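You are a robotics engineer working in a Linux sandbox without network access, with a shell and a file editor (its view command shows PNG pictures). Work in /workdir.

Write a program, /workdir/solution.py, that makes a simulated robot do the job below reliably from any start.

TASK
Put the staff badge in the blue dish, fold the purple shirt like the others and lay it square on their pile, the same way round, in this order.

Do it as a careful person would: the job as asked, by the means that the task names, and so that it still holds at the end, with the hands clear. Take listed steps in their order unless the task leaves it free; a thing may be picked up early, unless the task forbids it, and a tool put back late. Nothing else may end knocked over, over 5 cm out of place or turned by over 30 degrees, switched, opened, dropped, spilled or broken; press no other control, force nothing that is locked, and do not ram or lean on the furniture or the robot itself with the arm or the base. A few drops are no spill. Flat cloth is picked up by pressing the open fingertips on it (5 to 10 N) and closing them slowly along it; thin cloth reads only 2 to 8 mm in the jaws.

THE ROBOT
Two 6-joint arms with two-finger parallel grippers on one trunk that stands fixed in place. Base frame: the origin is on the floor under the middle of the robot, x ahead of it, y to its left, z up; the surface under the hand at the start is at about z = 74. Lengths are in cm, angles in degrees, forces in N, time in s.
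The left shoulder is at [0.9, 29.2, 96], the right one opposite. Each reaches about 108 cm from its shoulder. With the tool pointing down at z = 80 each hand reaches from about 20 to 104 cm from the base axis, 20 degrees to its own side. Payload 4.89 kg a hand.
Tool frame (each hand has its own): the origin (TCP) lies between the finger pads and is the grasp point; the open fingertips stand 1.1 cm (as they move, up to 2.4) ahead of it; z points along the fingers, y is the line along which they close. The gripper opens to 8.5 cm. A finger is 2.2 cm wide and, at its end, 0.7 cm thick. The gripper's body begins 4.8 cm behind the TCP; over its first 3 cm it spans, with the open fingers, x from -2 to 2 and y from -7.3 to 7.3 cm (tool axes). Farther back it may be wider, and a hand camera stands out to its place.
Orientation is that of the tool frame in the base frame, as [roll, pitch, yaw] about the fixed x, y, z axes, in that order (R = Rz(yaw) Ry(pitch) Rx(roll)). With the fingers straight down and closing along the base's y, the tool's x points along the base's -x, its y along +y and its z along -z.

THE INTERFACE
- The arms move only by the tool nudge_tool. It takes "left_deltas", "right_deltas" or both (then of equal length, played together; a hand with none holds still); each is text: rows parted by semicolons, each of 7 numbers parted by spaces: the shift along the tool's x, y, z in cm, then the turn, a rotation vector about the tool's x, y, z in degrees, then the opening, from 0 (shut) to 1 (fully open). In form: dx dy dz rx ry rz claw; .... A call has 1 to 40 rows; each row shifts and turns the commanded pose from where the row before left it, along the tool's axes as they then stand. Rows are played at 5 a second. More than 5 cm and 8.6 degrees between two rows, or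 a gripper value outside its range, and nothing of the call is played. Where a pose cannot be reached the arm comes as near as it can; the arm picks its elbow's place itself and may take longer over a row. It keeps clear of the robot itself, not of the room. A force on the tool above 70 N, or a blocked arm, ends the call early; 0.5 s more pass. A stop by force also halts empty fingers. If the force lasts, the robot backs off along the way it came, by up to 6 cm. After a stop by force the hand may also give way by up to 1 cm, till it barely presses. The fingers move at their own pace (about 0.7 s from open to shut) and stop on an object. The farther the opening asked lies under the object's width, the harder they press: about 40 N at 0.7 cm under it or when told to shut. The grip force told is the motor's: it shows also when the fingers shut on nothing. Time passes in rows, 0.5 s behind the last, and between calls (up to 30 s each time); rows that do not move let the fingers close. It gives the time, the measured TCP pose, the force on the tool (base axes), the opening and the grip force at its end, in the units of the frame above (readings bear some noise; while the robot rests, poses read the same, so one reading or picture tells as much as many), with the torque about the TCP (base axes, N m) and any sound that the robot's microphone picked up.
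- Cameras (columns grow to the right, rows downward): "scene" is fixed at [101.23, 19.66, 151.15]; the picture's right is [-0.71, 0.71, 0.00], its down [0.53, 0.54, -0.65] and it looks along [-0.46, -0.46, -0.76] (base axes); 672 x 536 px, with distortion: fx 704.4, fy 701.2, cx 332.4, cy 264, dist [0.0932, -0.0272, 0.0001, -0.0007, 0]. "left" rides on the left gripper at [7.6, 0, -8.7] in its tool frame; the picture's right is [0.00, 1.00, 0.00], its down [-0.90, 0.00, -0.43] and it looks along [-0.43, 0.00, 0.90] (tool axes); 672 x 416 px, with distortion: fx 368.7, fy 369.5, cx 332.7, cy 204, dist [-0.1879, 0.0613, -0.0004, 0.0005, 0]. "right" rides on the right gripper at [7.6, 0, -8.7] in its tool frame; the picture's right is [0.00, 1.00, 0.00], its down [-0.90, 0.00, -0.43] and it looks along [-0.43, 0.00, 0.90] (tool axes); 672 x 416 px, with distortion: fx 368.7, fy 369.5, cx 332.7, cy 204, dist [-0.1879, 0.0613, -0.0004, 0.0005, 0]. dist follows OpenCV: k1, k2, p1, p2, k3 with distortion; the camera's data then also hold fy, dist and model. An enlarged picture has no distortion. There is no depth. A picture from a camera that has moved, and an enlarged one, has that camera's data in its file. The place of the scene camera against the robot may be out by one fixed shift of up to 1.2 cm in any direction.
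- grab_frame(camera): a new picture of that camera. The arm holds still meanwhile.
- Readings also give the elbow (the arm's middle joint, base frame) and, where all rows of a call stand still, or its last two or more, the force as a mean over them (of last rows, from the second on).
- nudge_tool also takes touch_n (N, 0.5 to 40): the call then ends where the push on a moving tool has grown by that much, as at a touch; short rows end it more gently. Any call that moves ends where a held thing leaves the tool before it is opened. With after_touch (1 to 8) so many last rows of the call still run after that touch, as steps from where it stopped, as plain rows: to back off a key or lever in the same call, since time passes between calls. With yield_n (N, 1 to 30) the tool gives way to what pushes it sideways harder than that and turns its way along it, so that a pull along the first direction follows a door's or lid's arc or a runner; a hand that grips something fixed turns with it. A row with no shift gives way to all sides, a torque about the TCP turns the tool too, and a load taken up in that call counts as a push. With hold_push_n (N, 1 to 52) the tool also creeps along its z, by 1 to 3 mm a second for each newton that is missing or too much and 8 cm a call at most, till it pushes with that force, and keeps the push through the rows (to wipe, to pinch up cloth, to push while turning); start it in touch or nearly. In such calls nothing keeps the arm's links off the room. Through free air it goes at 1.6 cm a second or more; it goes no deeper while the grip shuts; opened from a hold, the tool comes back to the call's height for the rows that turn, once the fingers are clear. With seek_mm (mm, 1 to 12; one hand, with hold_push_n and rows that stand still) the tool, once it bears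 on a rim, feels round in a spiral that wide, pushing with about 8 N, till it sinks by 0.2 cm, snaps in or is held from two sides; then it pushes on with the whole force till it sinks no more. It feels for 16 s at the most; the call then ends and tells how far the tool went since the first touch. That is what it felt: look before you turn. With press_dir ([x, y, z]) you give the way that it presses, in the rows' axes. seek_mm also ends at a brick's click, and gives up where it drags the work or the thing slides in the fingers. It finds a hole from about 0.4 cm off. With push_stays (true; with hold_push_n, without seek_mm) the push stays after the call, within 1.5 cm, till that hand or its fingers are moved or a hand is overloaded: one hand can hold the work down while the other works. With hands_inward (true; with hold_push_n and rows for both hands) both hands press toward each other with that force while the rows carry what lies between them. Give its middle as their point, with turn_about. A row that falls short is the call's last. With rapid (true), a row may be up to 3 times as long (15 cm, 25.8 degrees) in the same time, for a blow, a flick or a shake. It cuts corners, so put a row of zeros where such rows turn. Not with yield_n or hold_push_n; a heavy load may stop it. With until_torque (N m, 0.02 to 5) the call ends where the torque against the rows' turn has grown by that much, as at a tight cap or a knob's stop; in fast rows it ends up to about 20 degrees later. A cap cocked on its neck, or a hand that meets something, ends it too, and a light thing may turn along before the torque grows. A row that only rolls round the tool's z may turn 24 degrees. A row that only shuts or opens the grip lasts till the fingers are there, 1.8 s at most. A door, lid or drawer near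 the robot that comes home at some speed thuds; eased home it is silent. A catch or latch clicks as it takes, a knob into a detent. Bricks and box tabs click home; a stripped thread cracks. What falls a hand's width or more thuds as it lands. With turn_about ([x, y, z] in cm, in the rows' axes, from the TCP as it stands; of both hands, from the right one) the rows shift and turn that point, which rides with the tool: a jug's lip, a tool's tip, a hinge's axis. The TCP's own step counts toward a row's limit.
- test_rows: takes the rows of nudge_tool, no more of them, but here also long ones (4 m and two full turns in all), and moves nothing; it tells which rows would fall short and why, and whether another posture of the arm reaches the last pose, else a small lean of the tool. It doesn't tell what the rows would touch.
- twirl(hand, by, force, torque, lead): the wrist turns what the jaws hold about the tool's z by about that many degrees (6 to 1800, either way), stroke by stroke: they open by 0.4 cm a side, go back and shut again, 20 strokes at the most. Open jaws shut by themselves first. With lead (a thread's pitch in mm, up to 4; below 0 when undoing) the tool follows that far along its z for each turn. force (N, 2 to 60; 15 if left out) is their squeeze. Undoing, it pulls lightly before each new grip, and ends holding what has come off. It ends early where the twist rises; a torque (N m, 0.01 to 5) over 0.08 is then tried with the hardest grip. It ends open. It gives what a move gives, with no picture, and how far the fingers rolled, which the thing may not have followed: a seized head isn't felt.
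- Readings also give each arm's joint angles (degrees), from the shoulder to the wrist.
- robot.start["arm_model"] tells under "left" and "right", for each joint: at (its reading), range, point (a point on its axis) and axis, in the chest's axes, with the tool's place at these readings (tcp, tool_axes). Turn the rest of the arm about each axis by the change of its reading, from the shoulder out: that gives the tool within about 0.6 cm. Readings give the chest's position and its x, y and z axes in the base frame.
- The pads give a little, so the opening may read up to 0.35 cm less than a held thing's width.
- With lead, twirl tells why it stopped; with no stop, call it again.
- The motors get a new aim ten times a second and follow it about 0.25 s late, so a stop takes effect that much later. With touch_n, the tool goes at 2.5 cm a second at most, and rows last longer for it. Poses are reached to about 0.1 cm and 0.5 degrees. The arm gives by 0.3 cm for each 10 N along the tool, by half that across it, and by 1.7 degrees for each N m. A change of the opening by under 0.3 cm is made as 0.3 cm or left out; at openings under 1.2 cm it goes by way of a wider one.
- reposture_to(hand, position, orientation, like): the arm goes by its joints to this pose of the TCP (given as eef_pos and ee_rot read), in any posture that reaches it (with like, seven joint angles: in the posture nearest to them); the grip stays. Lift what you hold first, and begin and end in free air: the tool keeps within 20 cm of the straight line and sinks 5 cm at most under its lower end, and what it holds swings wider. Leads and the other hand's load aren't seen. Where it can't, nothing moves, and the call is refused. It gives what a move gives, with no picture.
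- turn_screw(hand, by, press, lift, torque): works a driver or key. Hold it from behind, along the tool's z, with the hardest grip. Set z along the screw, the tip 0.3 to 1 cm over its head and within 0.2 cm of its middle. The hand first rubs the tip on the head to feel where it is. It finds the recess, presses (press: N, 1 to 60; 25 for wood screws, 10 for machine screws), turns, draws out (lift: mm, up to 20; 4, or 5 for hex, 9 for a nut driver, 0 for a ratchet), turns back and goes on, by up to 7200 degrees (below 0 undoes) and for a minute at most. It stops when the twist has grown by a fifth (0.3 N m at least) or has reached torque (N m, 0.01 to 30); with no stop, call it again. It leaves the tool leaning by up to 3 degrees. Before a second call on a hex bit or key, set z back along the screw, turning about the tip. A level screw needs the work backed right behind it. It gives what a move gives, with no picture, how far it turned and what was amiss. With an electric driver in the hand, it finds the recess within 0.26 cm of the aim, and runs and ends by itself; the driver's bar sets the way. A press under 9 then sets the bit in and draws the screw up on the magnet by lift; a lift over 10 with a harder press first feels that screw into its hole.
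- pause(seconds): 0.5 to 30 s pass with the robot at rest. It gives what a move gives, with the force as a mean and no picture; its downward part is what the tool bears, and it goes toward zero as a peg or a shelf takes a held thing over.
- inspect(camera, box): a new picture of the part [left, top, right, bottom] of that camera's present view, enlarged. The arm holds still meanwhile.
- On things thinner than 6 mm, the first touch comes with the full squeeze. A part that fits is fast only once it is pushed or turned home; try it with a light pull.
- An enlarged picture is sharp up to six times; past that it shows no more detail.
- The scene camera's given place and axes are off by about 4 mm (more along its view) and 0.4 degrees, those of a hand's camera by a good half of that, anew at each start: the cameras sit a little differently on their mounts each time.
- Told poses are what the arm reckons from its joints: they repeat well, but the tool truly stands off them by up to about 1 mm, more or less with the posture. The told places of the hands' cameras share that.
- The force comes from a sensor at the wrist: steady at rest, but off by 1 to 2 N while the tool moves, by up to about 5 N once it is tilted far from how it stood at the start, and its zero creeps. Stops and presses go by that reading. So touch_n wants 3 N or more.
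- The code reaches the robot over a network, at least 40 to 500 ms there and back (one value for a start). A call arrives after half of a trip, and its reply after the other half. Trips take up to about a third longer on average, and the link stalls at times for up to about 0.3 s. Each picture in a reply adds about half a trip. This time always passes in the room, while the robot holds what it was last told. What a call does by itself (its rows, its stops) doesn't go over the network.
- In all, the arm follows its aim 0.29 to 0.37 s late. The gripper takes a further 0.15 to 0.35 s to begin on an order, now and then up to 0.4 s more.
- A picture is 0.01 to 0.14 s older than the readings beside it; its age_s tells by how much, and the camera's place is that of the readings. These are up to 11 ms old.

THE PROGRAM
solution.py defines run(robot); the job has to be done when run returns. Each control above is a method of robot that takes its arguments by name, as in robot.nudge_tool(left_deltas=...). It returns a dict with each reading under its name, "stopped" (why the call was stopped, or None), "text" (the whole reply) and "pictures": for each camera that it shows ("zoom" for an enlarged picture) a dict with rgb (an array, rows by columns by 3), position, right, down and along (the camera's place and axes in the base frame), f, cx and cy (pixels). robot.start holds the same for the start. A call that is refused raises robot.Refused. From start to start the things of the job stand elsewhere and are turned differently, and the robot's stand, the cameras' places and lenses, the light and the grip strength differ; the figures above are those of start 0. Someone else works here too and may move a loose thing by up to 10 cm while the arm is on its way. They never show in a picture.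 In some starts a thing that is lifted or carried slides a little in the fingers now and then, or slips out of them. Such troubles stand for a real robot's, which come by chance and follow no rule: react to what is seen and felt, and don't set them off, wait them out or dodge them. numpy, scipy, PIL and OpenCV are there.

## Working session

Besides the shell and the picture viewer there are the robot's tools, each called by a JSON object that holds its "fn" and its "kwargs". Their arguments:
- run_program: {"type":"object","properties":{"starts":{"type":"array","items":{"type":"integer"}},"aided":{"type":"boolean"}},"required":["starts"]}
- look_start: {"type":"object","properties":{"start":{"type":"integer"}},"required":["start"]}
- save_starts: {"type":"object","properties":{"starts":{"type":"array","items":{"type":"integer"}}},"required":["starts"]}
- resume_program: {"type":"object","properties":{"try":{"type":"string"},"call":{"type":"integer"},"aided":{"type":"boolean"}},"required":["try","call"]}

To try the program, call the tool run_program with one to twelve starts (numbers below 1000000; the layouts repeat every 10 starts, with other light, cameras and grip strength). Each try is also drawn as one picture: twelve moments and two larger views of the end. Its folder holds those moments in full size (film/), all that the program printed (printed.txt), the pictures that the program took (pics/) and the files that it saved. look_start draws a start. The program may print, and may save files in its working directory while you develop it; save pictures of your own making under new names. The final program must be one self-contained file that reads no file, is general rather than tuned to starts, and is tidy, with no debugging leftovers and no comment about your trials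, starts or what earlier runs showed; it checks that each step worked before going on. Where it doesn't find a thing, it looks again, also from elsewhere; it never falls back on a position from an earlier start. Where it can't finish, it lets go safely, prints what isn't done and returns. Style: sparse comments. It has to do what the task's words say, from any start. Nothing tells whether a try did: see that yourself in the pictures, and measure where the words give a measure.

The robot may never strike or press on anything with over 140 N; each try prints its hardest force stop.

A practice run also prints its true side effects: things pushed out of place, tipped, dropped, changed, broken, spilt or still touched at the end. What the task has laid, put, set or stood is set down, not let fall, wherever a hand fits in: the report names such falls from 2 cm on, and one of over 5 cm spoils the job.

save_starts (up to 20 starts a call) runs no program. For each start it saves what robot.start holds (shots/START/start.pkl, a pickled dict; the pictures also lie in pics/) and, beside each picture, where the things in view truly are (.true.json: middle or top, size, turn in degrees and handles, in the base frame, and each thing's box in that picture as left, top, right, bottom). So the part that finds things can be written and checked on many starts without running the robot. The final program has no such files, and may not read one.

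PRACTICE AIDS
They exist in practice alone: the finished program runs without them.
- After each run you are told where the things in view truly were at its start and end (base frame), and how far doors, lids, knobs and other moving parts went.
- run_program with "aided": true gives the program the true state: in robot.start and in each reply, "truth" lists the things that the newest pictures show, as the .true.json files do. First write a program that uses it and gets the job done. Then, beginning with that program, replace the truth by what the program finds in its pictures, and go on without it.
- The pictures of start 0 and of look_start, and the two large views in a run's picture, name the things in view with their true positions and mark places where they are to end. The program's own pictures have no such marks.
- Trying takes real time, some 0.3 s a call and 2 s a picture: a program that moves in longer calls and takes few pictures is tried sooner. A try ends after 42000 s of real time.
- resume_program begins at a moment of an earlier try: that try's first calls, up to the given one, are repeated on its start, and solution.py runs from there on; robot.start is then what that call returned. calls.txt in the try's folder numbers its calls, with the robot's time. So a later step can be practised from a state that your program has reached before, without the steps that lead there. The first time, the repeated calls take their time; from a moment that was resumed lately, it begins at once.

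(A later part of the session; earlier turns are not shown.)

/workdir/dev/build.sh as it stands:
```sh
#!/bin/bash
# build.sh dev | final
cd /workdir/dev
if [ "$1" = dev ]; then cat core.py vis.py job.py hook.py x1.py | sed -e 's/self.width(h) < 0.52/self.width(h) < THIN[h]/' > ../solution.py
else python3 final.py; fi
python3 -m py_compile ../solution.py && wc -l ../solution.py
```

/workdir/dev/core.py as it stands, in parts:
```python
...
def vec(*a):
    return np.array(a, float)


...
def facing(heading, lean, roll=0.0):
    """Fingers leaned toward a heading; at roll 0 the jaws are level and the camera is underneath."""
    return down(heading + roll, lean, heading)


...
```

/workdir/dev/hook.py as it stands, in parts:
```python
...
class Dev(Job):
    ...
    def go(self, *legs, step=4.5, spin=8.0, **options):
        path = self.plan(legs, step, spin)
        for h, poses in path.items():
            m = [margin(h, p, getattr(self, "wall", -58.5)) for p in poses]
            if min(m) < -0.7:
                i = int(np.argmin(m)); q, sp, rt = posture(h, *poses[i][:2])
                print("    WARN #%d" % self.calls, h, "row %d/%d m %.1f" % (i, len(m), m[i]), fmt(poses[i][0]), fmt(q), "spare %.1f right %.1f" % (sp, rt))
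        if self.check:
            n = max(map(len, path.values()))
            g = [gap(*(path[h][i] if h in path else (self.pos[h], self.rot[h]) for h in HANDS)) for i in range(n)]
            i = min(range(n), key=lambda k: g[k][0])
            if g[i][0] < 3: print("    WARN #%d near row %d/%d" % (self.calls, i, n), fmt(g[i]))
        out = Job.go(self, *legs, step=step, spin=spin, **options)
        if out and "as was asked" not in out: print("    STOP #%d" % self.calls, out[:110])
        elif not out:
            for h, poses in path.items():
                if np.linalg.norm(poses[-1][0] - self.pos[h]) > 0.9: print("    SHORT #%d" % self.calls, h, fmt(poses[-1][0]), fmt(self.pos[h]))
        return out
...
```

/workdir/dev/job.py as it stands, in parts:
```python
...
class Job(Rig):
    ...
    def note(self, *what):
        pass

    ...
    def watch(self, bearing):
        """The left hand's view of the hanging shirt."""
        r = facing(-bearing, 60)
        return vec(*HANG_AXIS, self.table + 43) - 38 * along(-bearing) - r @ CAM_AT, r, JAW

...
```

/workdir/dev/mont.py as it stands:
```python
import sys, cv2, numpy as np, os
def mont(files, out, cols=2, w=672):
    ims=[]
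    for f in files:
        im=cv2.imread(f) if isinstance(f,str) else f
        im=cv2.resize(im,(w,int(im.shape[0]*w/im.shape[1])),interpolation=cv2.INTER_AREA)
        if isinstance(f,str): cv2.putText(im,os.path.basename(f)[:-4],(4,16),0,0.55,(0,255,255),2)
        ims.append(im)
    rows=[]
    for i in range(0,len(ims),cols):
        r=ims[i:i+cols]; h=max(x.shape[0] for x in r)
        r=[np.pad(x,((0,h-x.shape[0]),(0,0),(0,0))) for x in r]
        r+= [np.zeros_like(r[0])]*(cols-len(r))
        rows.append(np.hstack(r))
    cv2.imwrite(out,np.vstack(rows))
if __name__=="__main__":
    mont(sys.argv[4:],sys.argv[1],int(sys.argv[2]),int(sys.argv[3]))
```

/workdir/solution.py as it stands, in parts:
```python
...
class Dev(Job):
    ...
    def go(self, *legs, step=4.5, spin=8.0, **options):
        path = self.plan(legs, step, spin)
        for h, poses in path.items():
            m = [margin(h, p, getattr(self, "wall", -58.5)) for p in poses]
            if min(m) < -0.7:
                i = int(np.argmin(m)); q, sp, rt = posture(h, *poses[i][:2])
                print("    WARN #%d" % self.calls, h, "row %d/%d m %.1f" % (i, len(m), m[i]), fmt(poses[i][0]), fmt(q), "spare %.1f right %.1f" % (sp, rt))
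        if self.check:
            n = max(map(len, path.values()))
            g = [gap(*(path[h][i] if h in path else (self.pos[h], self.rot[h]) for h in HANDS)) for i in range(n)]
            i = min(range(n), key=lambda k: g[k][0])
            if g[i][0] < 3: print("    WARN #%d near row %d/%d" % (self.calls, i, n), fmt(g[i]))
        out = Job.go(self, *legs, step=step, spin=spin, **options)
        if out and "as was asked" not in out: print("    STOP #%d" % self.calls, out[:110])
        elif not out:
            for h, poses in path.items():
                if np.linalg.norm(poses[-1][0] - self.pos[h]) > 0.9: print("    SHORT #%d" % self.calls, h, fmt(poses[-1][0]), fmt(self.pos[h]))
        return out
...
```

```bash
cd /workdir/dev; sed -n 278,425p job.py; cat chk5.py
```

```text
    def hang(self, twist):
        """Lifts the shirt clear and gives the ends that hang lowest."""
        top = tips(vec(*HANG_AXIS, self.table + 96), facing(20 + twist, 90))
        stopped = self.go({"right": top, "left": self.watch(104)}, {"rows": 3}, most=14)
        need(not stopped and self.holding("right"), "the shirt slipped or snagged")
        pics = [self.look("left")]
        for bearing in (82, 60):
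            self.go({"left": self.watch(bearing)})
            pics.append(self.look("left"))
        ends = hanging_ends(pics, HANG_AXIS)
        self.note("tips", ends)
        return ends

    def catch(self, end):
        """Takes a hanging end in the air, one finger going between it and the rest."""
        r, across = facing(end.heading, 60), along(end.heading + 90)
        p = end.point + 3.6 * UP + 0.7 * along(end.heading)
        self.go({"left": (p - 11 * r[:, 2] - 8 * along(end.heading), r, JAW)},
                {"left": (p - 11 * r[:, 2] - 2 * along(end.heading),)})
        v = SideView(self.look("left"), end.point, end.heading)
        i = min(v.ends(), key=lambda k: np.linalg.norm(v.point(k) - end.point), default=None)
        if i is not None and np.linalg.norm(v.point(i) - end.point) < 4:
            sides = np.clip(v.s[v.lobe(i, 3.0)], v.s[i] - 3.2, v.s[i] + 3.2)
            out = np.sign((end.point[:2] - HANG_AXIS) @ across[:2])
            p = p + across * out * max(sides.mean() * out, (sides * out).min() + JAW / 2 - 0.9)
            self.note("catch", v.point(i), sides, p)
        self.go({"left": (p - 7 * r[:, 2],)}, {"left": (p,)}, step=3)
        self.go({"left": (p + 0.4 * r[:, 2], None, 0.0)}, {"rows": 4})
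        return self.holding("left")

    def half_span(self):
        return (self.tip("left")[1] - self.tip("right")[1]) / 2

    def pair(self, x, z, half, rots, drop=0.0, **leg):
        """A leg for both hands side by side; z counts from the table, and the left is lower by drop."""
        mid = vec(x, self.lane, self.table + z)
        return {h: tips(mid + SIDE[h] * vec(0, half, -drop / 2), rots[h]) for h in HANDS} | leg

    def leaning(self, lean, spots, roll=0.0):
        """Both hands leaned ahead, each turned aside as far as the given places need."""
        def score(hand, r):
            return self.clear(hand, *(self.pair(*spot, dict.fromkeys(HANDS, r))[hand] for spot in spots))

        return {h: first((facing(heading, lean, -SIDE[h] * roll) for heading in (0, -10, -20, 10, -30, -40, 20)),
                         lambda r: score(h, r)) for h in HANDS}

    def choose_lane(self, shift=0.0):
        a = math.radians(self.dish.yaw)
        dish = self.dish.mid[1] + (self.dish.long * abs(math.sin(a)) + self.dish.short * abs(math.cos(a))) / 2
        self.lane = self.beside_pile - np.clip((self.beside_pile - dish) / 2 + 1.5, 27.2, 29) + shift

    def lower_hem(self):
        """Spreads the cuffs and lowers the shirt in front of the table; tells whether its hem hangs there."""
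        e = self.edge
        rots = self.leaning(55, [(e - 8, 41, 36), (e + 18, 30, 36), (e + 12, 60, 37)])
        if self.go(self.pair(e + 12, 60, 30, rots), most=14) or not self.holding(*HANDS):
            return False
        self.go(self.pair(e + 12, 60, 38, rots), step=0.4, touch_n=3.5)
        half = self.half_span() - 0.8
        self.note("span", 2 * half)
        self.carry(self.pair(e - 4, 58, half, rots), self.pair(e - 8, 56, half, rots, step=2),
                   self.pair(e - 8, CUFF_TO_HEM, half, rots, step=3))
        v = SideView(self.look("scene"), vec(e - 8, self.lane), 0, (self.table + 3, self.table + 7))
        self.note("hem down", v.cloth[abs(v.s) < 14].mean())
        if v.cloth[abs(v.s) < 14].mean() > 0.7:
            return True
        self.carry(self.pair(e - 8, 58, half, rots))
        return False

    def take_cuffs(self):
        """Hangs the shirt from one cuff and catches the other, until it hangs open from both."""
        need(any(self.pick_shirt() for _ in range(3)), "the shirt could not be picked up")
        self.go({"right": (self.pos["right"] + vec(-5, 0, 35), facing(20, 30)), "left": self.watch(80)}, most=14)
        for twist in (0, -20, -35, 15, -20):
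            ends = self.hang(twist)
            lobes = [e for e in ends[1:] if e.point[2] < ends[0].point[2] + 15]
            if not lobes:
                continue
            if self.catch(max(lobes, key=lambda e: np.linalg.norm((e.point - ends[0].point)[:2]))):
                caught = {h: (self.pos[h], self.rot[h]) for h in HANDS}
                if self.lower_hem():
                    return
                self.go(caught, most=14)
            self.let_go(["left"], JAW, 14)
        raise Trouble("the shirt could not be spread by its cuffs")

    def lay_hem(self):
        """From the cuffs: lays the hem over the front edge and drops the rest behind it."""
        e, half, rots = self.edge, self.half_span(), dict(self.rot)
        low = self.leaning(45, [(e + 31, 7, 19), (e + 32.5, 22, half - 1)])
        self.carry(self.pair(e + 5, CUFF_TO_HEM, half, rots), self.pair(e + 19, 36.5, half, rots),
                   self.pair(e + 32.5, 25, half - 1, low), self.pair(e + 31, 7, 19, low), step=3.5)
        self.go({h: (self.pos[h] + 0.5 * UP, None, 5.0) for h in HANDS},
                {h: (self.pos[h] + 2 * UP,) for h in HANDS} | {"rows": 3},
                {h: (self.pos[h] + vec(-6, 0, 16),) for h in HANDS})

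    def front_pictures(self, hands):
        targets = {h: vec(self.edge, self.lane + SIDE[h] * 15, self.table) for h in hands}
        self.go({h: (*aim(t + vec(-24, SIDE[h] * 5, 26), t, -SIDE[h] * LEFT), JAW) for h, t in targets.items()})
        return {h: self.look(h) for h in hands}

    def lip(self, pic):
        return SideView(pic, vec(self.edge - 1.5, self.lane), 0, (self.table - 25, self.table))

    def overhang(self, pic, y):
        """How much cloth hangs over the front edge at y; below zero where it ends short of the edge."""
        v = self.lip(pic)
        hang = self.table + 0.6 - np.median(v.low[abs(self.lane + v.s - y) < 1.2])
        if hang < 1.0:
            top = TopView(pic, self.table, ((self.edge - 2, self.edge + 12), (y - 1, y + 1)))
            hang = self.edge - top.x[top.cloth].min(initial=self.edge + 12)
        return hang

    def hem_corners(self, hands):
        """For each hand the y of a spot inside its hem corner, and the overhang there."""
        corners = {}
        for h, pic in self.front_pictures(hands).items():
            v = self.lip(pic)
            end = (SIDE[h] * v.s[v.low < self.table - 0.6]).max(initial=0)
            y = self.lane + SIDE[h] * ((end if end > 17 else 22) - 3)
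            corners[h] = y, self.overhang(pic, y)
        return corners

    def shift_hem(self, corners):
        """Pulls hem corners along the table until a finger's length hangs over the edge."""
        self.go({h: (self.pos[h] + vec(8, 0, 4),) for h in corners})
        self.pinch({h: (vec(self.edge + 3 - min(hang, 0), y), down()) for h, (y, hang) in corners.items()}, 4.0)
        self.go({h: (self.pos[h] + UP,) for h in corners},
                {h: (self.pos[h] + vec(hang - 4.2, 0, 1),) for h, (_, hang) in corners.items()}, step=2)
        self.let_go(corners)

    def let_go(self, hands, opening=3.0, back=8.0):
        self.go({h: (self.pos[h] - 0.3 * self.rot[h][:, 2], None, opening) for h in hands},
                {**{h: (self.pos[h] - 1.2 * self.rot[h][:, 2],) for h in hands}, "rows": 3},
                {h: (self.pos[h] - back * self.rot[h][:, 2],) for h in hands})

    def hook(self, hand, y, hang, roll):
        """Legs that hook one finger under cloth that hangs over the edge and lift it as the jaws shut."""
        def poses(r):
            normal = r[:, 1] * np.sign(r[2, 1])
            deep = np.clip(hang + 1.3, 4.2, JAW * normal[2] - 0.6)
            face = -0.6 - 1.1 * abs(r[0, 0])
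            lower = [(-6, 3, JAW), (-5, -deep, JAW), (face + 1.9, -deep, JAW), (face + 1.7, -3.9, JAW),
                     (face, -3.0, JAW), (face, -1.2, JAW / 2), (face, 0.4, 0)]
            return [tips(vec(self.edge + x, y, self.table + z) + normal * w / 2, r, w) for x, z, w in lower]

        options = (facing(heading, lean, roll) for lean in (70, 65, 60, 55) for heading in (0, -10, -20, -30, -40, -50))
        path = first(map(poses, options), lambda p: self.clear(hand, *p))
import sys, glob, numpy as np, io, contextlib
from fake import Fake
G={}; exec(open('/workdir/solution.py').read(),G); globals().update({k:v for k,v in G.items() if k!='load'})
show=[int(a) for a in sys.argv[1:] if a[0]!='-']
for num in (show or list(G['VARIANT'])):
    n=num%10; G['NUM']=num; G['THIN']=dict(left=.2,right=.2)
    f=Fake(n); o=f.off
    class T(Dev):
        check=True
        def survey(s):
            s.table=74; s.edge=59.9+o[0]; s.wall=-58.5+o[1]; s.pile_top=77.2; s.pile=Box(vec(78.95,28.9)+o,35.1,27.25,1.4,.9); s.heap=vec(84.8,-19.6)+o
            s.width_wanted, s.length_wanted = s.pile.short + .8, s.pile.long + 1.2
            s.beside_pile = s.pile.mid[1] - s.pile.short / 2 - 0.7
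            s.go({h:s.lookout(h) for h in HANDS}); f.floor=3.4; return [1]
        def pick_shirt(s):
            f.floor=.3
            s.go({"right": (s.pos["right"] + vec(0, 6, 6),)},{"right": s.overhead("right", s.heap[0] - 3, max(s.heap[1] + 8, s.wall + 26))})
            s.go({"left": s.watch(30)})
            return s.pinch({"right": (vec(77.9,-9.0)+o, down(0,12))})
        def hem_corners(s,hands):
            Dev.hem_corners(s,hands); s.k=getattr(s,'k',0)+1
            return {h:(s.lane+SIDE[h]*20,4.5 if s.k>1 else 7.5) for h in hands}
        def save(s): pass
        def see_cloth(s,*a): raise Trouble("nothing")
        def flat_shirt(s,origin,heading):
            if heading==0: S,T=np.meshgrid(np.arange(-26,.3,.25),np.arange(-24,24.3,.25))
            else: S,T=np.meshgrid(np.arange(-14.4,21,.25),np.arange(0,30,.25))
            return S.ravel(),T.ravel()
        def overhang(s,pic,y): return max(4,7.3-0.6*(y-s.lane-14))
        def note(s,*a):
            Dev.note(s,*a); print('      q', *(fmt(posture(h,s.pos[h],s.rot[h])[0]) +' z'+fmt(s.rot[h][:,2]*10)+' y'+fmt(s.rot[h][:,1]*10) for h in HANDS))
    b,d=f.things['staff badge'],f.things['dish']
    B=Box(vec(*b['centre'][:2]),5.6,3.4,b['yaw'],1); D=Box(vec(*d['top'][:2]),12,9,(d['yaw']+180)%180-90,1)
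    def fb(pic,z,box,plain=False):
        if abs(z-75.3)<.01: return B._replace(mid=D.mid,yaw=D.yaw+90)
        return B if z<76 else None
    G['find_badge']=fb; G['find_dish']=lambda *a:D
    G['hanging_ends']=lambda *a:[End(vec(64,-15,100),5,-80),End(vec(74,-4,107),5,(-68,-92)[n%2])]
    class SV(SideView):
        def __init__(s,pic,spot,heading=None,heights=(60,175)):
            SideView.__init__(s,pic,spot,heading,heights)
            if heights[1]-heights[0]<5: s.cloth[:]=True
    G['SideView']=SV
    G['Dev']=T
    buf=io.StringIO()
    with contextlib.redirect_stdout(buf): G['run'](f)
    L=buf.getvalue().split('\n')
    print(num,round(f.t),); print('\n'.join(l for l in L if 'WARN' in l or 'TROUBLE' in l))
    if show: print('\n'.join(l[:170] for l in L[-44:]))
```

```bash
cd /workdir/dev; cat f2.py ft.py fake.py; python3 chk5.py 2>&1 | tail -50
```

```text
from ft import *
rows=[]
print("  n   out  rimL  rimR rimmid hemL  foldx foldsk | s0   crease t(3,10,18,26)   cross°  print°  Yt-rim  Ys-s0 shoulder | hang0 hang12")
for n,d,(fr,cr,dr,hr,hl) in runs(sys.argv[1]):
    p=L(fr); j=job(n,p)
    out=np.clip(min(u+(j.overhang(p,j.lane+u)-4.5)/0.6 for u in range(13,18)),16,21)
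    v=j.lip(p); hemL=v.s[v.low<72.5].max()
    h0,h12=j.overhang(p,j.lane),j.overhang(p,j.lane+12)
    v=TopView(L(cr),75.2,((j.edge-1,j.edge+48),(j.lane-30,j.beside_pile-1.2)))
    b=v.blobs(v.opened(v.cloth,.5),150)[0]; s,t=(v.points(b)-(j.edge,j.lane)).T
    us=np.arange(-6,17,2); fs=[s[abs(t-u)<1].max() for u in us]; fold=np.median([s[abs(t-u)<1].max() for u in range(-8,9,2)])-.2
    sk=np.degrees(np.polyfit(us,fs,1)[0])
    rl=np.median([t[abs(s-fold+k)<.3].max(initial=0) for k in (1.5,2,2.6,3.2,4)])
    rr=np.median([t[abs(s-fold+k)<.3].min(initial=0) for k in (1.5,2,2.6,3.2,4)])
    rm=np.median([t[abs(s-fold+k)<.3].max(initial=0) for k in (7,8,9,10)])
    span=fold-2.4-0.4
    mid=vec(j.edge+18,j.beside_pile-9.5,74)-span/2*along(120)
    v=TopView(L(dr),75.2,((j.edge-1,j.edge+48),(j.lane-30,j.beside_pile-1.2)),8)
    b=v.blobs(v.opened(v.cloth,.5),150)[0]; P=v.points(b)-mid[:2]; s,t=P@along(120)[:2],P@along(210)[:2]
    rim=lambda at: np.median([t[abs(s-at-k)<.3].min(initial=99) for k in (-1,-.5,0,.5,1)])
    s0=np.median([s[abs(t-rim(-4)-k)<.4].min(initial=99) for k in range(3,9)])
    ks=np.arange(4,24,2); cs=[s[abs(t-rim(-4)-k)<.4].min() for k in ks]; ca=-np.degrees(np.polyfit(ks,cs,1)[0])
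    m=(v.depth(ndimage.binary_fill_holes(v.closed(b,3)))>1)&((v.light>np.median(v.light[b])+.2)&(v.b<np.median(v.b[b])-.12)); 
    if v.area(m)<5: continue
    m=v.blobs(v.closed(m,1.5),1)[0]&m
    Q=v.points(m)-mid[:2]; qs,qt=Q@along(120)[:2],Q@along(210)[:2]
    ks=np.arange(np.percentile(qt,1)+1,np.percentile(qt,99)-1.5,.5); mm=[(qs[abs(qt-k)<1.1].min()+qs[abs(qt-k)<1.1].max())/2 for k in ks]
    pa=-np.degrees(np.polyfit(ks,mm,1)[0]); yt=np.percentile(qt,.5)
    sh=s[abs(t-rim(s0+27.7)-2)<.5].max()-s0
    R=[rim(s0+k) for k in (3,10,18,26)]
    row=[n,out,rl,rr,rm,hemL,fold,sk,s0,*R,ca,pa,yt-rim(mm[0]),mm[0]-s0,sh,h0,h12]; rows.append(row)
    print("%3d"%n,*("%5.1f"%x for x in row[1:8]),"|",*("%5.1f"%x for x in row[8:18]),"|",*("%5.1f"%x for x in row[18:]))
np.save('../tmp/rows.npy',rows)
import glob, sys, pickle, numpy as np
from cam import load as ld, ortho
from mont import mont
G={}; exec(open('/workdir/dev/solution_v024.py').read(),G); globals().update({k:v for k,v in G.items() if k!='load'})
np.set_printoptions(precision=1,suppress=True,linewidth=220)
OFF={0:(0,0),1:(0,0),5:(0,0),2:(5,-5),7:(5,-5),3:(5,-15),4:(0,-10),6:(0,-10),8:(0,-10),9:(0,-10)}
def L(f):
    p=ld(f); p['on_hand']='scene' not in f; return p
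def pics(d):
    """front, cross, drape pictures"""
    R=sorted(glob.glob(d+'/pics/*_right.png')); Ls=sorted(glob.glob(d+'/pics/*_left.png'))
    num=lambda f:int(f.split('/')[-1][:3])
    # hem pictures: left/right pairs with consecutive numbers
    hem=[f for f in R if any(num(f)-num(g)==1 for g in Ls) and num(f)>50]
    rest=[f for f in R if num(f)>num(hem[-1])]
    if len(rest)<2: return None
    front=[g for g in Ls if num(g)<num(rest[0])][-1]
    return front,rest[0],rest[1],hem[-1],[g for g in Ls if num(g)<num(hem[-1])][-1]
def runs(pat):
    for d in sorted(glob.glob('../runs/%s_start*'%pat)):
        try: p=pics(d)
        except IndexError: p=None
        if p: yield int(d.split('start')[-1]),d,p
class J(Job):
    def __init__(s): pass
def job(n,front):
    j=J(); o=OFF[n%10]; j.table=74; j.edge=front['position'][0]+24; j.lane=front['position'][1]-20
    j.edge=59.9+o[0]; j.beside_pile=28.9+o[1]-14.3
    return j
"""Kinematic stand-in: checks rows, reach and time, with vision replaced by known numbers."""
import sys, pickle, json, runpy, numpy as np
from scipy.spatial.transform import Rotation
class Fake:
    class Refused(Exception): pass
    def __init__(s, n):
        s.start = pickle.load(open(f"/workdir/shots/{n}/start.pkl", "rb"))
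        s.things = {}
        for c in ("scene", "left", "right"):
            for t in json.load(open(f"/workdir/shots/{n}/pics/000_{c}.true.json"))["things"]: s.things.setdefault(t["name"], t)
        s.off = np.array(s.things['purple work shirt']['centre'][:2]) - (84.8, -19.8)
        s.st = dict(s.start); s.t = 0; s.floor = 0.3
    def nudge_tool(s, **kw):
        st = dict(s.st); n = 0; st["stopped"] = None
        for h in ("left", "right"):
            if h + "_deltas" in kw:
                p = np.array(st[h + "_eef_pos"]); r = Rotation.from_euler("xyz", st[h + "_ee_rot"], degrees=True).as_matrix()
                rows = kw[h + "_deltas"].split(";"); n = len(rows); assert n <= 40
                k = 3 if kw.get("rapid") else 1
                for row in rows:
                    v = np.array(row.split(), float)
                    assert np.linalg.norm(v[:3]) <= 5 * k and (np.linalg.norm(v[3:6]) <= 8.6 * k) and 0 <= v[6] <= 1, row
                    p = p + r @ v[:3]; r = r @ Rotation.from_rotvec(v[3:6], degrees=True).as_matrix()
                st[h + "_eef_pos"] = list(p); st[h + "_ee_rot"] = list(Rotation.from_matrix(r).as_euler("xyz", degrees=True)); st[h + "_grip_width"] = max(s.floor, v[6] * 8.5)
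        s.t += n * 0.2 + 0.9; st["t"] = s.t; s.st = st
        return st
    def grab_frame(s, camera): return s.start
    def pause(s, seconds): return s.st
120 222

121 225

122 223

123 224
    WARN #72 near row 15/24 (2.3 w3 elbow)
124 223

125 223

126 222
    WARN #33 right row 20/21 m -0.7 (70.1 -59.3 135.4) (-29.7 -0.3 86.5 140.8 82.1 -5.6) spare 22.2 right -61.2
    WARN #36 right row 8/23 m -0.9 (77.1 -58.5 111.9) (-25.0 16.0 103.5 174.4 85.9 -2.9) spare 31.0 right -61.4
    WARN #39 right row 13/14 m -0.8 (43.1 -39.8 92.2) (-11.1 -3.9 161.4 202.2 99.8 -98.2) spare 68.1 right -44.3
    WARN #48 right row 11/12 m -0.8 (43.1 -39.8 92.2) (-11.1 -3.9 161.4 202.2 99.8 -98.2) spare 68.1 right -44.3
    WARN #58 right row 5/6 m -1.5 (51.0 -44.4 81.8) (-37.5 50.7 156.8 256.0 60.1 -113.8) spare 64.9 right -62.0
    WARN #72 near row 15/24 (3.0 w3 elbow)
127 226

128 223
    WARN #33 right row 20/21 m -0.7 (70.1 -59.3 135.4) (-29.7 -0.3 86.5 140.8 82.1 -5.6) spare 22.2 right -61.2
    WARN #36 right row 8/23 m -0.9 (77.1 -58.5 111.9) (-25.0 16.0 103.5 174.4 85.9 -2.9) spare 31.0 right -61.4
    WARN #39 right row 13/14 m -0.8 (43.1 -39.8 92.2) (-11.1 -3.9 161.4 202.2 99.8 -98.2) spare 68.1 right -44.3
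    WARN #48 right row 11/12 m -0.8 (43.1 -39.8 92.2) (-11.1 -3.9 161.4 202.2 99.8 -98.2) spare 68.1 right -44.3
    WARN #58 right row 5/6 m -1.5 (51.0 -44.4 81.8) (-37.5 50.7 156.8 256.0 60.1 -113.8) spare 64.9 right -62.0
    WARN #72 near row 15/24 (3.0 w3 elbow)
129 225

130 222

133 224
    WARN #72 near row 15/24 (2.3 w3 elbow)
```

```bash
cd /workdir/dev; python3 chk5.py 123 2>&1 | tail -46; sed -n 425,446p job.py
```

```text
123 224
    WARN #72 near row 15/24 (2.3 w3 elbow)
      q (43.2 69.1 89.8 222.5 130.0 -72.2) z(9.4 -0.0 -3.4) y(3.4 0.0 9.4) (-10.6 67.3 125.4 261.5 108.2 -83.1) z(8.1 -4.7 -3.4) y(-3.0 1.7 -9.4)
#55 t107 r1 hem hang || l (68.9 -7.6 141.8) w0.30 F(0.0 0.0 0.0) | r (68.9 -47.6 142.1) w0.30 F(0.0 0.0 0.0)
      q (39.1 27.1 43.0 123.5 123.1 -67.9) z(8.7 -0.0 -5.0) y(5.0 0.0 8.7) (-27.5 -7.6 84.5 133.8 66.5 -104.6) z(8.7 -0.0 -5.0) y(-5.0 0.0 -8.7)
#56 t111 r1 edge contact || l (69.9 -7.6 129.7) w0.30 F(0.0 0.0 0.0) | r (69.9 -47.6 130.0) w0.30 F(0.0 0.0 0.0)
      q (38.5 24.7 64.9 143.2 122.6 -68.3) z(8.7 -0.0 -5.0) y(5.0 0.0 8.7) (-26.8 -7.4 102.2 151.9 67.0 -104.2) z(8.7 -0.0 -5.0) y(-5.0 0.0 -8.7)
#58 t118 r1 hem laid || l (64.5 -7.6 75.8) w0.30 F(0.0 0.0 0.0) | r (64.5 -47.6 75.8) w0.30 F(0.0 0.0 0.0)
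      q (41.0 57.6 95.8 200.5 122.5 -63.5) z(8.2 -0.0 -5.7) y(5.7 0.0 8.2) (-29.9 52.1 135.5 238.6 65.9 -108.2) z(8.2 -0.0 -5.7) y(-5.7 0.0 -8.2)
#61 t122 r1 overhangs (15.7 13.3 11.5 9.7 7.3 5.5 4 4 4) 18.7 || l (48.8 -11.9 91.5) w8.50 F(0.0 0.0 0.0) | r (57.9 -47.6 80.4) w3.00 F(0.0 0.0 0.0)
      q (55.2 34.9 91.8 136.6 134.6 -32.0) z(6.5 3.0 -7.0) y(7.3 0.0 6.8) (-36.5 44.5 148.4 241.9 60.9 -113.0) z(8.2 -0.0 -5.7) y(-5.7 0.0 -8.2)
#63 t127 r1 rim 24.2 25.8 || l (48.8 4.1 91.5) w8.50 F(0.0 0.0 0.0) | r (70.0 -17.6 106.1) w8.50 F(0.0 0.0 0.0)
      q (45.1 21.7 117.3 158.2 132.1 -45.5) z(6.5 3.0 -7.0) y(7.3 0.0 6.8) (9.5 25.9 68.1 92.8 89.8 9.5) z(-0.2 0.0 -10.0) y(0.0 10.0 0.0)
#65 t137 r1 hooked || l (64.3 -9.0 74.4) w0.30 F(0.0 0.0 0.0) | r (88.3 -6.0 77.0) w6.87 F(0.0 0.0 0.0)
      q (44.1 69.6 87.8 220.6 130.9 108.3) z(9.4 0.0 -3.4) y(-3.4 0.0 -9.4) (16.2 73.3 24.4 96.5 93.8 16.2) z(0.0 -0.7 -10.0) y(0.0 10.0 -0.7)
#68 t147 r1 pressed || l (64.3 -11.0 74.4) w0.30 F(0.0 0.0 0.0) | r (88.3 -5.9 74.0) w6.87 F(0.0 0.0 0.0)
      q (45.5 70.5 84.7 217.8 132.1 109.2) z(9.4 0.0 -3.4) y(-3.4 0.0 -9.4) (16.2 74.8 25.7 99.4 93.8 16.2) z(0.0 -0.7 -10.0) y(0.0 10.0 -0.7)
#71 t151 r1 corner || l (64.3 -11.0 74.4) w0.30 F(0.0 0.0 0.0) | r (88.3 -9.4 75.1) w0.30 F(0.0 0.0 0.0)
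      q (45.5 70.5 84.7 217.8 132.1 109.2) z(9.4 0.0 -3.4) y(-3.4 0.0 -9.4) (14.1 70.1 32.8 101.9 93.9 14.1) z(0.0 -0.7 -10.0) y(0.0 10.0 -0.7)
    WARN #72 near row 15/24 (2.3 w3 elbow)
#76 t159 r1 side hang || l (70.2 -20.3 127.8) w0.30 F(0.0 0.0 0.0) | r (82.0 -40.7 130.6) w0.30 F(0.0 0.0 0.0)
      q (26.4 30.3 66.9 163.6 58.7 -12.8) z(4.7 -8.1 -3.4) y(8.7 5.0 -0.0) (-10.5 35.6 19.6 72.9 86.5 50.1) z(3.1 0.1 -9.5) y(8.2 5.0 2.7)
#81 t169 r1 side laid || l (59.2 -26.6 78.3) w0.30 F(0.0 0.0 0.0) | r (68.6 -48.5 78.7) w0.30 F(0.0 0.0 0.0)
      q (36.6 66.6 86.1 221.0 68.1 -8.4) z(4.7 -8.1 -3.4) y(8.7 5.0 0.0) (-18.2 32.3 100.4 132.7 90.0 41.8) z(0.0 0.0 -10.0) y(8.7 5.0 0.0)
#83 t175 r1 laid -14.4 (0.0 0.0 0.0 0.0 0.0 0.0 0.0) (35.2 35.2 35.2 35.2 35.2 35.2 35.2) || l (58.3 21.6 106.1) w8.50 F(0.0 0.0 0.0) | r (82.0 -21.2 107.9) w8.50 F(0.0 0
      q (7.5 8.6 90.9 98.4 89.9 7.5) z(-0.2 0.0 -10.0) y(0.0 10.0 0.0) (5.5 45.2 33.5 76.7 89.8 5.5) z(-0.4 -0.0 -10.0) y(-0.0 10.0 -0.0)
#83 t175 r1 cross (-14.4 -14.4 -14.4 -14.4 -14.4 -14.4) || l (58.3 21.6 106.1) w8.50 F(0.0 0.0 0.0) | r (82.0 -21.2 107.9) w8.50 F(0.0 0.0 0.0)
      q (7.5 8.6 90.9 98.4 89.9 7.5) z(-0.2 0.0 -10.0) y(0.0 10.0 0.0) (5.5 45.2 33.5 76.7 89.8 5.5) z(-0.4 -0.0 -10.0) y(-0.0 10.0 -0.0)
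#86 t185 r1 pressed || l (80.8 -12.5 74.2) w5.25 F(0.0 0.0 0.0) | r (93.4 -34.4 74.2) w5.25 F(0.0 0.0 0.0)
      q (25.5 77.5 20.2 99.1 82.3 145.2) z(-0.4 -1.3 -9.9) y(-8.7 -4.9 1.0) (-2.5 76.1 21.0 90.3 94.3 -122.2) z(-1.2 -0.7 -9.9) y(-8.6 -5.0 1.4)
#89 t190 r1 crease {right:4.2, left:4.2} || l (78.5 -13.8 75.2) w0.30 F(0.0 0.0 0.0) | r (91.1 -35.7 75.2) w0.30 F(0.0 0.0 0.0)
      q (26.9 73.0 27.4 102.0 82.4 146.6) z(-0.4 -1.3 -9.9) y(-8.7 -4.9 1.0) (-3.4 68.6 34.4 96.3 94.4 -123.2) z(-1.2 -0.7 -9.9) y(-8.6 -5.0 1.4)
#89 t190 r1 shoulder 35.2 || l (78.5 -13.8 75.2) w0.30 F(0.0 0.0 0.0) | r (91.1 -35.7 75.2) w0.30 F(0.0 0.0 0.0)
      q (26.9 73.0 27.4 102.0 82.4 146.6) z(-0.4 -1.3 -9.9) y(-8.7 -4.9 1.0) (-3.4 68.6 34.4 96.3 94.4 -123.2) z(-1.2 -0.7 -9.9) y(-8.6 -5.0 1.4)
#90 t191 r1 raised || l (76.8 -14.8 80.2) w0.30 F(0.0 0.0 0.0) | r (89.4 -36.7 80.2) w0.30 F(0.0 0.0 0.0)
      q (28.0 68.5 29.3 99.5 82.4 147.7) z(-0.4 -1.3 -9.9) y(-8.7 -4.9 1.0) (-4.1 62.2 39.8 95.3 94.5 -123.9) z(-1.2 -0.7 -9.9) y(-8.6 -5.0 1.4)
#94 t196 r1 lifted || l (68.5 -20.1 111.2) w0.30 F(0.0 0.0 0.0) | r (76.9 -43.4 111.2) w0.30 F(0.0 0.0 0.0)
      q (35.3 50.8 22.3 87.8 87.6 145.6) z(1.8 -1.8 -9.7) y(-9.3 -3.5 -1.1) (-11.0 33.3 46.6 75.5 92.6 -120.9) z(-0.8 -0.3 -10.0) y(-9.4 -3.4 0.9)
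#98 t203 r1 swung || l (95.0 9.5 124.9) w0.30 F(0.0 0.0 0.0) | r (70.2 8.9 124.9) w0.30 F(0.0 0.0 0.0)
      q (6.8 47.4 23.2 110.9 71.9 11.6) z(5.7 -3.8 -7.3) y(1.5 9.2 -3.6) (18.4 39.3 26.9 77.8 56.7 20.5) z(-0.1 5.7 -8.2) y(-0.2 8.2 5.7)
#106 t216 r1 draped || l (93.6 3.4 79.5) w0.30 F(0.0 0.0 0.0) | r (68.8 2.8 79.5) w0.30 F(0.0 0.0 0.0)
      q (22.9 77.5 19.7 110.9 116.7 27.6) z(3.7 3.3 -8.7) y(-1.9 9.4 2.8) (8.5 49.0 93.0 152.0 35.6 12.3) z(-0.2 8.2 -5.7) y(-0.1 5.7 8.2)
CHECK nothing
#110 t224 r1 end || l (74.9 13.9 115.8) w8.50 F(0.0 0.0 0.0) | r (62.9 -37.6 104.0) w8.50 F(0.0 0.0 0.0)
      q (11.6 41.1 28.7 66.4 89.3 11.5) z(-0.6 0.0 -10.0) y(0.0 10.0 0.0) (-9.2 9.8 92.9 102.7 90.0 -9.2) z(-0.0 0.0 -10.0) y(0.0 10.0 0.0)

        path = first(map(poses, options), lambda p: self.clear(hand, *p))
        paces = ({}, {}, {"step": 3}, {"step": 1.5}, {"rows": 2}, {"rows": 3}, {"rows": 3})
        return [{hand: pose, **pace} for pose, pace in zip(path, paces)] + [{"rows": 3}]

    def take_hem(self):
        """Gives how far inside the hem each hand holds it."""
        for tries_left in range(4, -1, -1):
            corners = self.hem_corners(HANDS)
            self.note("hem", corners)
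            hangs = [hang for _, hang in corners.values()]
            need(min(hangs) > -10 and max(hangs) < 16, "the hem does not lie at the table's edge")
            if min(hangs) < 1.6 or max(hangs) > (6.5 if tries_left > 2 else 7.2):
                self.shift_hem(corners)
                continue
            stopped = self.go(*together(*(self.hook(h, *c, -SIDE[h] * 90) for h, c in corners.items())))
            self.note("edge grasp")
            if not stopped and self.holding(*HANDS):
                return vec(*hangs) - 0.6
            self.let_go(HANDS, 6.0, 12)
        raise Trouble("the hem could not be taken")

    def lay_face_down(self, depths):
```

```bash
cd /workdir/dev; cp job.py job_v025pre.py
for v in "-2, -14, 0" "2, -14, 0" "-5, -14, 0" "-2, -10, 0" "-2, -18, 0" "1, -10, 0"; do sed -i -E "s/(rise = vec\(\*start\[:2\], self.table \+ 40\) \+ vec\()[^)]*\)/\1$v)/" job.py; ./build.sh dev >/dev/null; sed -i 's/g\[i\]\[0\] < 3:/g[i][0] < 6:/' ../solution.py; echo "== $v"; python3 chk5.py 2>&1 | grep -E "#7[0-9]" | sort | uniq -c; done; cp job_v025pre.py job.py
```

```text
== -2, -14, 0
      2     WARN #72 near row 15/24 (2.3 w3 elbow)
      2     WARN #72 near row 15/24 (3.0 w3 elbow)
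      1     WARN #72 near row 15/24 (3.4 w3 elbow)
      1     WARN #73 near row 15/24 (3.5 w3 elbow)
      1     WARN #73 near row 9/24 (5.1 w3 elbow)
== 2, -14, 0
      2     WARN #72 near row 14/24 (2.2 w3 elbow)
      2     WARN #72 near row 15/24 (3.0 w2 elbow)
      1     WARN #72 near row 15/24 (4.9 w3 elbow)
      1     WARN #73 near row 15/24 (5.1 w3 elbow)
      1     WARN #73 near row 9/24 (5.1 w3 elbow)
== -5, -14, 0
      2     WARN #72 near row 15/24 (1.7 w2 elbow)
      2     WARN #72 near row 15/24 (5.0 w2 elbow)
      1     WARN #72 near row 15/24 (5.5 w2 elbow)
      1     WARN #73 near row 15/24 (5.6 w2 elbow)
      1     WARN #73 near row 9/24 (5.1 w3 elbow)
== -2, -10, 0
      2     WARN #72 near row 13/24 (3.4 w3 elbow)
      2     WARN #72 near row 15/24 (6.0 w3 elbow)
      1     WARN #73 near row 9/24 (5.1 w3 elbow)
== -2, -18, 0
      2     WARN #72 near row 16/25 (-0.9 w3 elbow)
      2     WARN #72 near row 16/25 (1.4 w3 elbow)
      1     WARN #72 near row 16/25 (1.9 w3 elbow)
      1     WARN #72 near row 16/25 (5.1 w2 elbow)
      1     WARN #73 near row 16/25 (2.0 w3 elbow)
      1     WARN #73 near row 16/25 (4.3 w3 elbow)
== 1, -10, 0
      2     WARN #72 near row 15/24 (5.4 w3 elbow)
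      2     WARN #72 near row 9/25 (3.6 w3 upper)
      1     WARN #73 near row 9/24 (5.1 w3 elbow)
```

```bash
cd /workdir/dev; sed -i -E "s/(rise = vec\(\*start\[:2\], self.table \+ 40\) \+ vec\()[^)]*\)/\10, -11, 0)/" job.py; grep -n "rise = vec" job.py; ./build.sh dev >/dev/null; sed -i 's/g\[i\]\[0\] < 3:/g[i][0] < 6:/' ../solution.py; python3 chk5.py 2>&1 | grep -E "WARN" | cut -c1-50| sort | uniq -c; ./build.sh dev; cat ../runs/024_start105/calls.txt | cut -c1-150 | sed -n 20,60p; cat ../runs/024_start105/printed.txt
```

```text
543:        rise = vec(*start[:2], self.table + 40) + vec(0, -11, 0)
      1     WARN #100 near row 0/33 (4.3 w2 jaw)
      1     WARN #101 near row 0/33 (4.3 w2 jaw)
      2     WARN #106 near row 7/9 (3.8 w2 jaw)
      1     WARN #107 near row 8/9 (5.3 cam w3)
      2     WARN #108 near row 0/4 (4.3 w2 jaw)
      1     WARN #108 near row 8/9 (5.3 cam w3)
      1     WARN #109 near row 0/4 (5.4 cam w3)
      1     WARN #110 near row 0/4 (5.4 cam w3)
      2     WARN #33 right row 20/21 m -0.7 (70.1 -59.3 13
      2     WARN #36 right row 8/23 m -0.9 (77.1 -58.5 111
      7     WARN #39 near row 13/14 (5.4 w3 w3)
      2     WARN #39 near row 14/15 (5.4 w3 w3)
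      2     WARN #39 right row 13/14 m -0.8 (43.1 -39.8 92
      2     WARN #40 near row 13/14 (5.4 w3 w3)
      1     WARN #40 near row 14/15 (5.4 w3 w3)
      8     WARN #42 near row 0/2 (5.4 w3 w3)
      1     WARN #42 near row 1/2 (5.4 w3 w3)
      3     WARN #43 near row 0/2 (5.4 w3 w3)
      9     WARN #48 near row 11/12 (5.4 w3 w3)
      2     WARN #48 right row 11/12 m -0.8 (43.1 -39.8 92
      3     WARN #49 near row 11/12 (5.4 w3 w3)
      2     WARN #58 right row 5/6 m -1.5 (51.0 -44.4 81.8
      1     WARN #63 near row 25/42 (4.9 elbow elbow)
      2     WARN #63 near row 25/42 (5.0 elbow elbow)
      1     WARN #64 near row 25/42 (5.0 elbow elbow)
      1     WARN #66 near row 5/22 (4.3 elbow elbow)
      2     WARN #66 near row 5/22 (4.4 elbow elbow)
      1     WARN #67 near row 5/22 (4.5 elbow elbow)
      2     WARN #72 near row 13/24 (3.0 w3 elbow)
      2     WARN #72 near row 15/24 (5.7 w3 elbow)
      1     WARN #73 near row 9/24 (5.1 w3 elbow)
      1     WARN #94 near row 17/20 (5.5 w2 jaw)
      4     WARN #94 near row 17/20 (5.7 w2 jaw)
      1     WARN #94 near row 18/21 (4.3 w2 jaw)
      2     WARN #94 near row 19/20 (5.5 w2 jaw)
      1     WARN #94 near row 19/20 (5.7 w2 jaw)
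      1     WARN #95 near row 17/20 (5.7 w2 jaw)
      1     WARN #95 near row 18/20 (5.5 w2 jaw)
      1     WARN #95 near row 18/21 (4.3 w2 jaw)
      2     WARN #99 near row 32/33 (4.6 w2 jaw)
1256 ../solution.py
20 39.7 s grab_frame
21 41.6 s nudge_tool
22 43.8 s nudge_tool
23 45.3 s nudge_tool
24 47.2 s nudge_tool
25 47.4 s grab_frame
26 51.8 s nudge_tool
27 52.0 s grab_frame
28 55.0 s nudge_tool
29 57.4 s nudge_tool
30 59.7 s nudge_tool
31 61.5 s nudge_tool
32 63.9 s nudge_tool
33 66.7 s nudge_tool
34 69.2 s nudge_tool
35 69.3 s grab_frame
36 70.9 s nudge_tool
37 71.1 s grab_frame
38 72.7 s nudge_tool
39 72.9 s grab_frame
40 75.7 s nudge_tool
41 75.9 s grab_frame
42 77.5 s nudge_tool
43 77.6 s grab_frame
44 79.2 s nudge_tool
45 79.4 s grab_frame
46 82.2 s nudge_tool
47 82.4 s grab_frame
48 84.0 s nudge_tool
49 84.2 s grab_frame
50 85.8 s nudge_tool
51 86.1 s grab_frame
52 88.9 s nudge_tool
53 89.1 s grab_frame
54 90.7 s nudge_tool
55 90.9 s grab_frame
56 92.4 s nudge_tool
57 92.6 s grab_frame
58 95.5 s nudge_tool
59 95.6 s grab_frame
60 97.2 s nudge_tool
Not done: folding the shirt; laying it on the pile (the shirt could not be spread by its cuffs).
```

```bash
cd /workdir/dev; sed -i -E "s/(rise = vec\(\*start\[:2\], self.table \+ 40\) \+ vec\()[^)]*\)/\10, -9.5, 0)/" job.py; ./build.sh dev >/dev/null; sed -i 's/g\[i\]\[0\] < 3:/g[i][0] < 6:/' ../solution.py; python3 chk5.py 2>&1 | grep -E "WARN #7" | cut -c1-50| sort | uniq -c
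grep -h -A1 "lobes" ../runs/023_*/printed.txt | cut -c1-200 | head -30
cat > ../solution.py <<'E'
def run(robot):
    s = robot.start
    print(s["right_grip_width"], s["right_eef_pos"], s["right_wrist_force"], s["right_grasp_force"])
E
```

```text
      2     WARN #72 near row 13/25 (3.3 w3 elbow)
      1     WARN #73 near row 9/24 (5.1 w3 elbow)
#26 t56 r158 lobes ((79.2 -10.6)) (78.4 -9.5) || l (71.1 29.1 117.5) w8.53 F(0.3 -0.1 -0.6) | r (74.4 -11.5 113.8) w8.49 F(0.2 0.1 0.2)
#38 t80 r1364 tips (((67.0 -15.4 101.0) 9.0 -82.6) ((74.0 -4.8 107.6) 9.0 -91.8)) || l (53.2 15.3 118.7) w8.53 F(-2.8 0.2 1.7) | r (66.0 -6.9 170.0) w0.40 F(-4.8 2.3 -0.5)
--
#27 t51 r155 lobes ((79.3 -10.3)) (78.6 -9.2) || l (71.7 29.1 117.4) w8.52 F(-0.6 -0.1 0.1) | r (74.9 -11.2 113.7) w8.52 F(0.1 0.3 -0.5)
#39 t71 r1302 tips (((64.5 -15.6 101.0) 9.0 -103.3) ((74.3 -6.6 109.1) 9.0 -91.5)) || l (53.1 15.3 118.6) w8.52 F(0.9 1.2 -1.1) | r (66.0 -6.9 169.9) w0.48 F(1.5 6.7 -2.4)
--
#26 t47 r124 lobes ((84.0 -15.6)) (83.3 -14.6) || l (76.7 24.3 117.5) w8.52 F(0.2 0.8 0.3) | r (77.9 -16.7 113.9) w8.52 F(0.3 -0.3 0.0)
#38 t68 r1150 tips (((67.1 -16.4 100.6) 9.0 -99.9) ((76.1 -5.3 107.1) 9.0 -88.2)) || l (53.1 15.3 118.8) w8.52 F(-2.0 0.9 0.1) | r (66.0 -6.9 170.0) w0.40 F(-1.9 -1.8 -3.2)
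--
#27 t54 r450 lobes ((84.3 -25.5)) (83.6 -24.4) || l (73.9 13.7 117.8) w8.49 F(-0.3 0.2 -0.3) | r (79.8 -26.6 113.7) w8.53 F(0.1 0.2 -0.3)
#39 t78 r1702 tips (((64.5 -16.5 101.7) 9.0 -102.4) ((74.5 -9.4 109.9) 5.2 -90.6)) || l (53.3 15.3 118.6) w8.49 F(3.0 3.5 -1.3) | r (65.9 -7.0 169.9) w0.37 F(0.0 -5.6 -1.2)
--
#26 t49 r137 lobes ((78.9 -20.8)) (78.2 -19.7) || l (71.7 18.9 117.5) w8.52 F(-0.2 0.2 0.2) | r (74.1 -21.7 113.6) w8.52 F(0.0 -0.3 0.0)
#38 t69 r1112 tips (((65.0 -15.4 100.3) 9.0 -102.5) ((75.1 -6.4 106.4) 9.0 -89.9)) || l (53.2 15.3 118.7) w8.52 F(-2.7 -0.8 -0.6) | r (66.0 -7.0 169.9) w0.53 F(0.1 0.4 -6.3)
--
#26 t56 r171 lobes ((79.0 -10.6)) (78.3 -9.5) || l (71.8 29.3 117.5) w8.51 F(0.1 -0.1 0.1) | r (74.2 -11.7 113.7) w8.51 F(0.4 0.2 0.1)
#38 t80 r1327 tips (((61.2 -13.1 100.8) 5.5 -108.1) ((74.5 -4.9 107.0) 6.0 -91.1)) || l (53.1 15.4 118.7) w8.51 F(3.4 2.3 -3.5) | r (66.0 -7.0 169.9) w0.48 F(-0.8 -2.1 1.3)
--
#26 t51 r136 lobes ((79.2 -20.7)) (78.5 -19.7) || l (71.6 19.2 117.4) w8.49 F(0.8 0.6 0.4) | r (74.6 -21.7 113.6) w8.51 F(0.4 0.3 -1.1)
#38 t72 r1193 tips (((65.4 -15.0 100.8) 9.0 -102.2) ((74.3 -7.3 108.1) 9.0 -91.1)) || l (53.1 15.3 118.7) w8.49 F(-0.9 -2.3 -2.4) | r (66.0 -7.0 170.0) w0.37 F(-1.9 -2.2 2.4)
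--
#27 t52 r145 lobes ((84.0 -15.7)) (83.3 -14.6) || l (76.0 24.1 117.4) w8.52 F(0.0 0.1 0.4) | r (77.9 -16.6 113.9) w8.52 F(-0.3 -0.4 -0.4)
#39 t73 r1196 tips (((61.2 -11.4 99.6) 5.5 -69.2) ((75.4 -10.7 106.2) 2.2 -89.4)) || l (53.1 15.2 118.8) w8.52 F(2.2 0.0 0.6) | r (66.0 -7.0 170.0) w0.55 F(2.8 1.0 -2.8)
--
#26 t47 r134 lobes ((79.3 -20.6)) (78.5 -19.5) || l (71.2 19.0 117.2) w8.53 F(0.3 1.0 -0.2) | r (74.7 -21.7 113.7) w8.48 F(0.1 0.1 -0.6)
#38 t67 r1161 tips (((62.3 -14.0 101.2) 6.8 -106.4) ((74.2 -5.8 107.3) 5.2 -91.5)) || l (53.1 15.3 118.6) w8.53 F(1.2 -4.0 -2.0) | r (66.0 -6.9 169.8) w0.40 F(-0.1 2.2 -0.7)
--
#27 t50 r139 lobes ((79.0 -20.4)) (78.3 -19.3) || l (71.1 18.3 117.4) w8.53 F(-0.1 0.0 0.2) | r (74.4 -21.2 113.6) w8.48 F(0.4 -0.4 -0.2)
#39 t71 r1104 tips (((64.1 -15.5 100.2) 9.0 -103.4) ((73.8 -7.6 107.0) 9.0 -91.9)) || l (53.1 15.3 118.8) w8.53 F(0.2 -2.5 -1.0) | r (65.9 -6.9 170.0) w0.49 F(1.1 -1.3 1.1)
--
```

{"fn": "resume_program", "kwargs": {"try": "024_start105", "call": 31}}

```text
start 105: the program ran to its end; ended at 62 s after 0 calls; force stops 0; side effects: ws tee is still touched; picture: runs/025_start105/film.png
truly, at the start (base frame, cm): staff badge middle [69.8, -4.0, 74.8], turned -6.0 degrees; dish top [84.7, -45.4, 74.4], turned -66.0 degrees; purple work shirt middle [84.8, -19.8, 77.7], its own corners (two of the hem, then the upper outer ends) [[75.0, -23.8, 74.2], [84.3, -16.5, 74.3], [75.7, -8.5, 74.1], [80.0, -25.5, 74.1]], the middle of its top edge [95.5, -9.6, 74.2], 14% lying open; folded purple shirt middle [79.7, 28.9, 76.9], turned -89.0 degrees; folded purple shirt middle [81.5, 28.2, 74.9], turned -91.0 degrees
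truly, at the end (base frame, cm): staff badge middle [84.9, -45.5, 75.2], turned -66.0 degrees; dish top [84.7, -45.4, 74.4], turned -66.0 degrees; purple work shirt middle [84.4, -19.0, 77.4], its own corners (two of the hem, then the upper outer ends) [[75.0, -23.8, 74.2], [84.3, -16.4, 74.2], [75.0, -9.0, 74.1], [80.0, -25.5, 74.1]], the middle of its top edge [95.5, -9.6, 74.2], 14% lying open; blue dish middle [84.7, -45.4, 75.2], turned -66.0 degrees; folded purple shirt middle [81.5, 28.2, 74.9], turned -91.0 degrees; folded purple shirt middle [79.7, 28.9, 76.9], turned -89.0 degrees
0.64 [79.04, -9.76, 76.82] [0.4, -1.3, 4.2] 4.8
```

```bash
cd /workdir/dev; python3 - <<'E'
s=open('job.py').read()
s=s.replace('''"the shirt could not be picked up")
        self.go({"right": (self.pos["right"] + vec(-5, 0, 35), facing(20, 30)), "left": self.watch(80)}, most=14)
''','''"the shirt could not be picked up")
        self.note("picked")
        self.go({"right": (self.pos["right"] + vec(-5, 0, 35), facing(20, 30)), "left": self.watch(80)}, most=14)
        self.note("up")
''')
open('job.py','w').write(s)
E
./build.sh dev; python3 chk5.py 2>&1 | grep -E "TROUBLE|near|Error"; cp job.py job_v026.py; cp ../solution.py solution_v026dev.py
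```

```text
1258 ../solution.py
```

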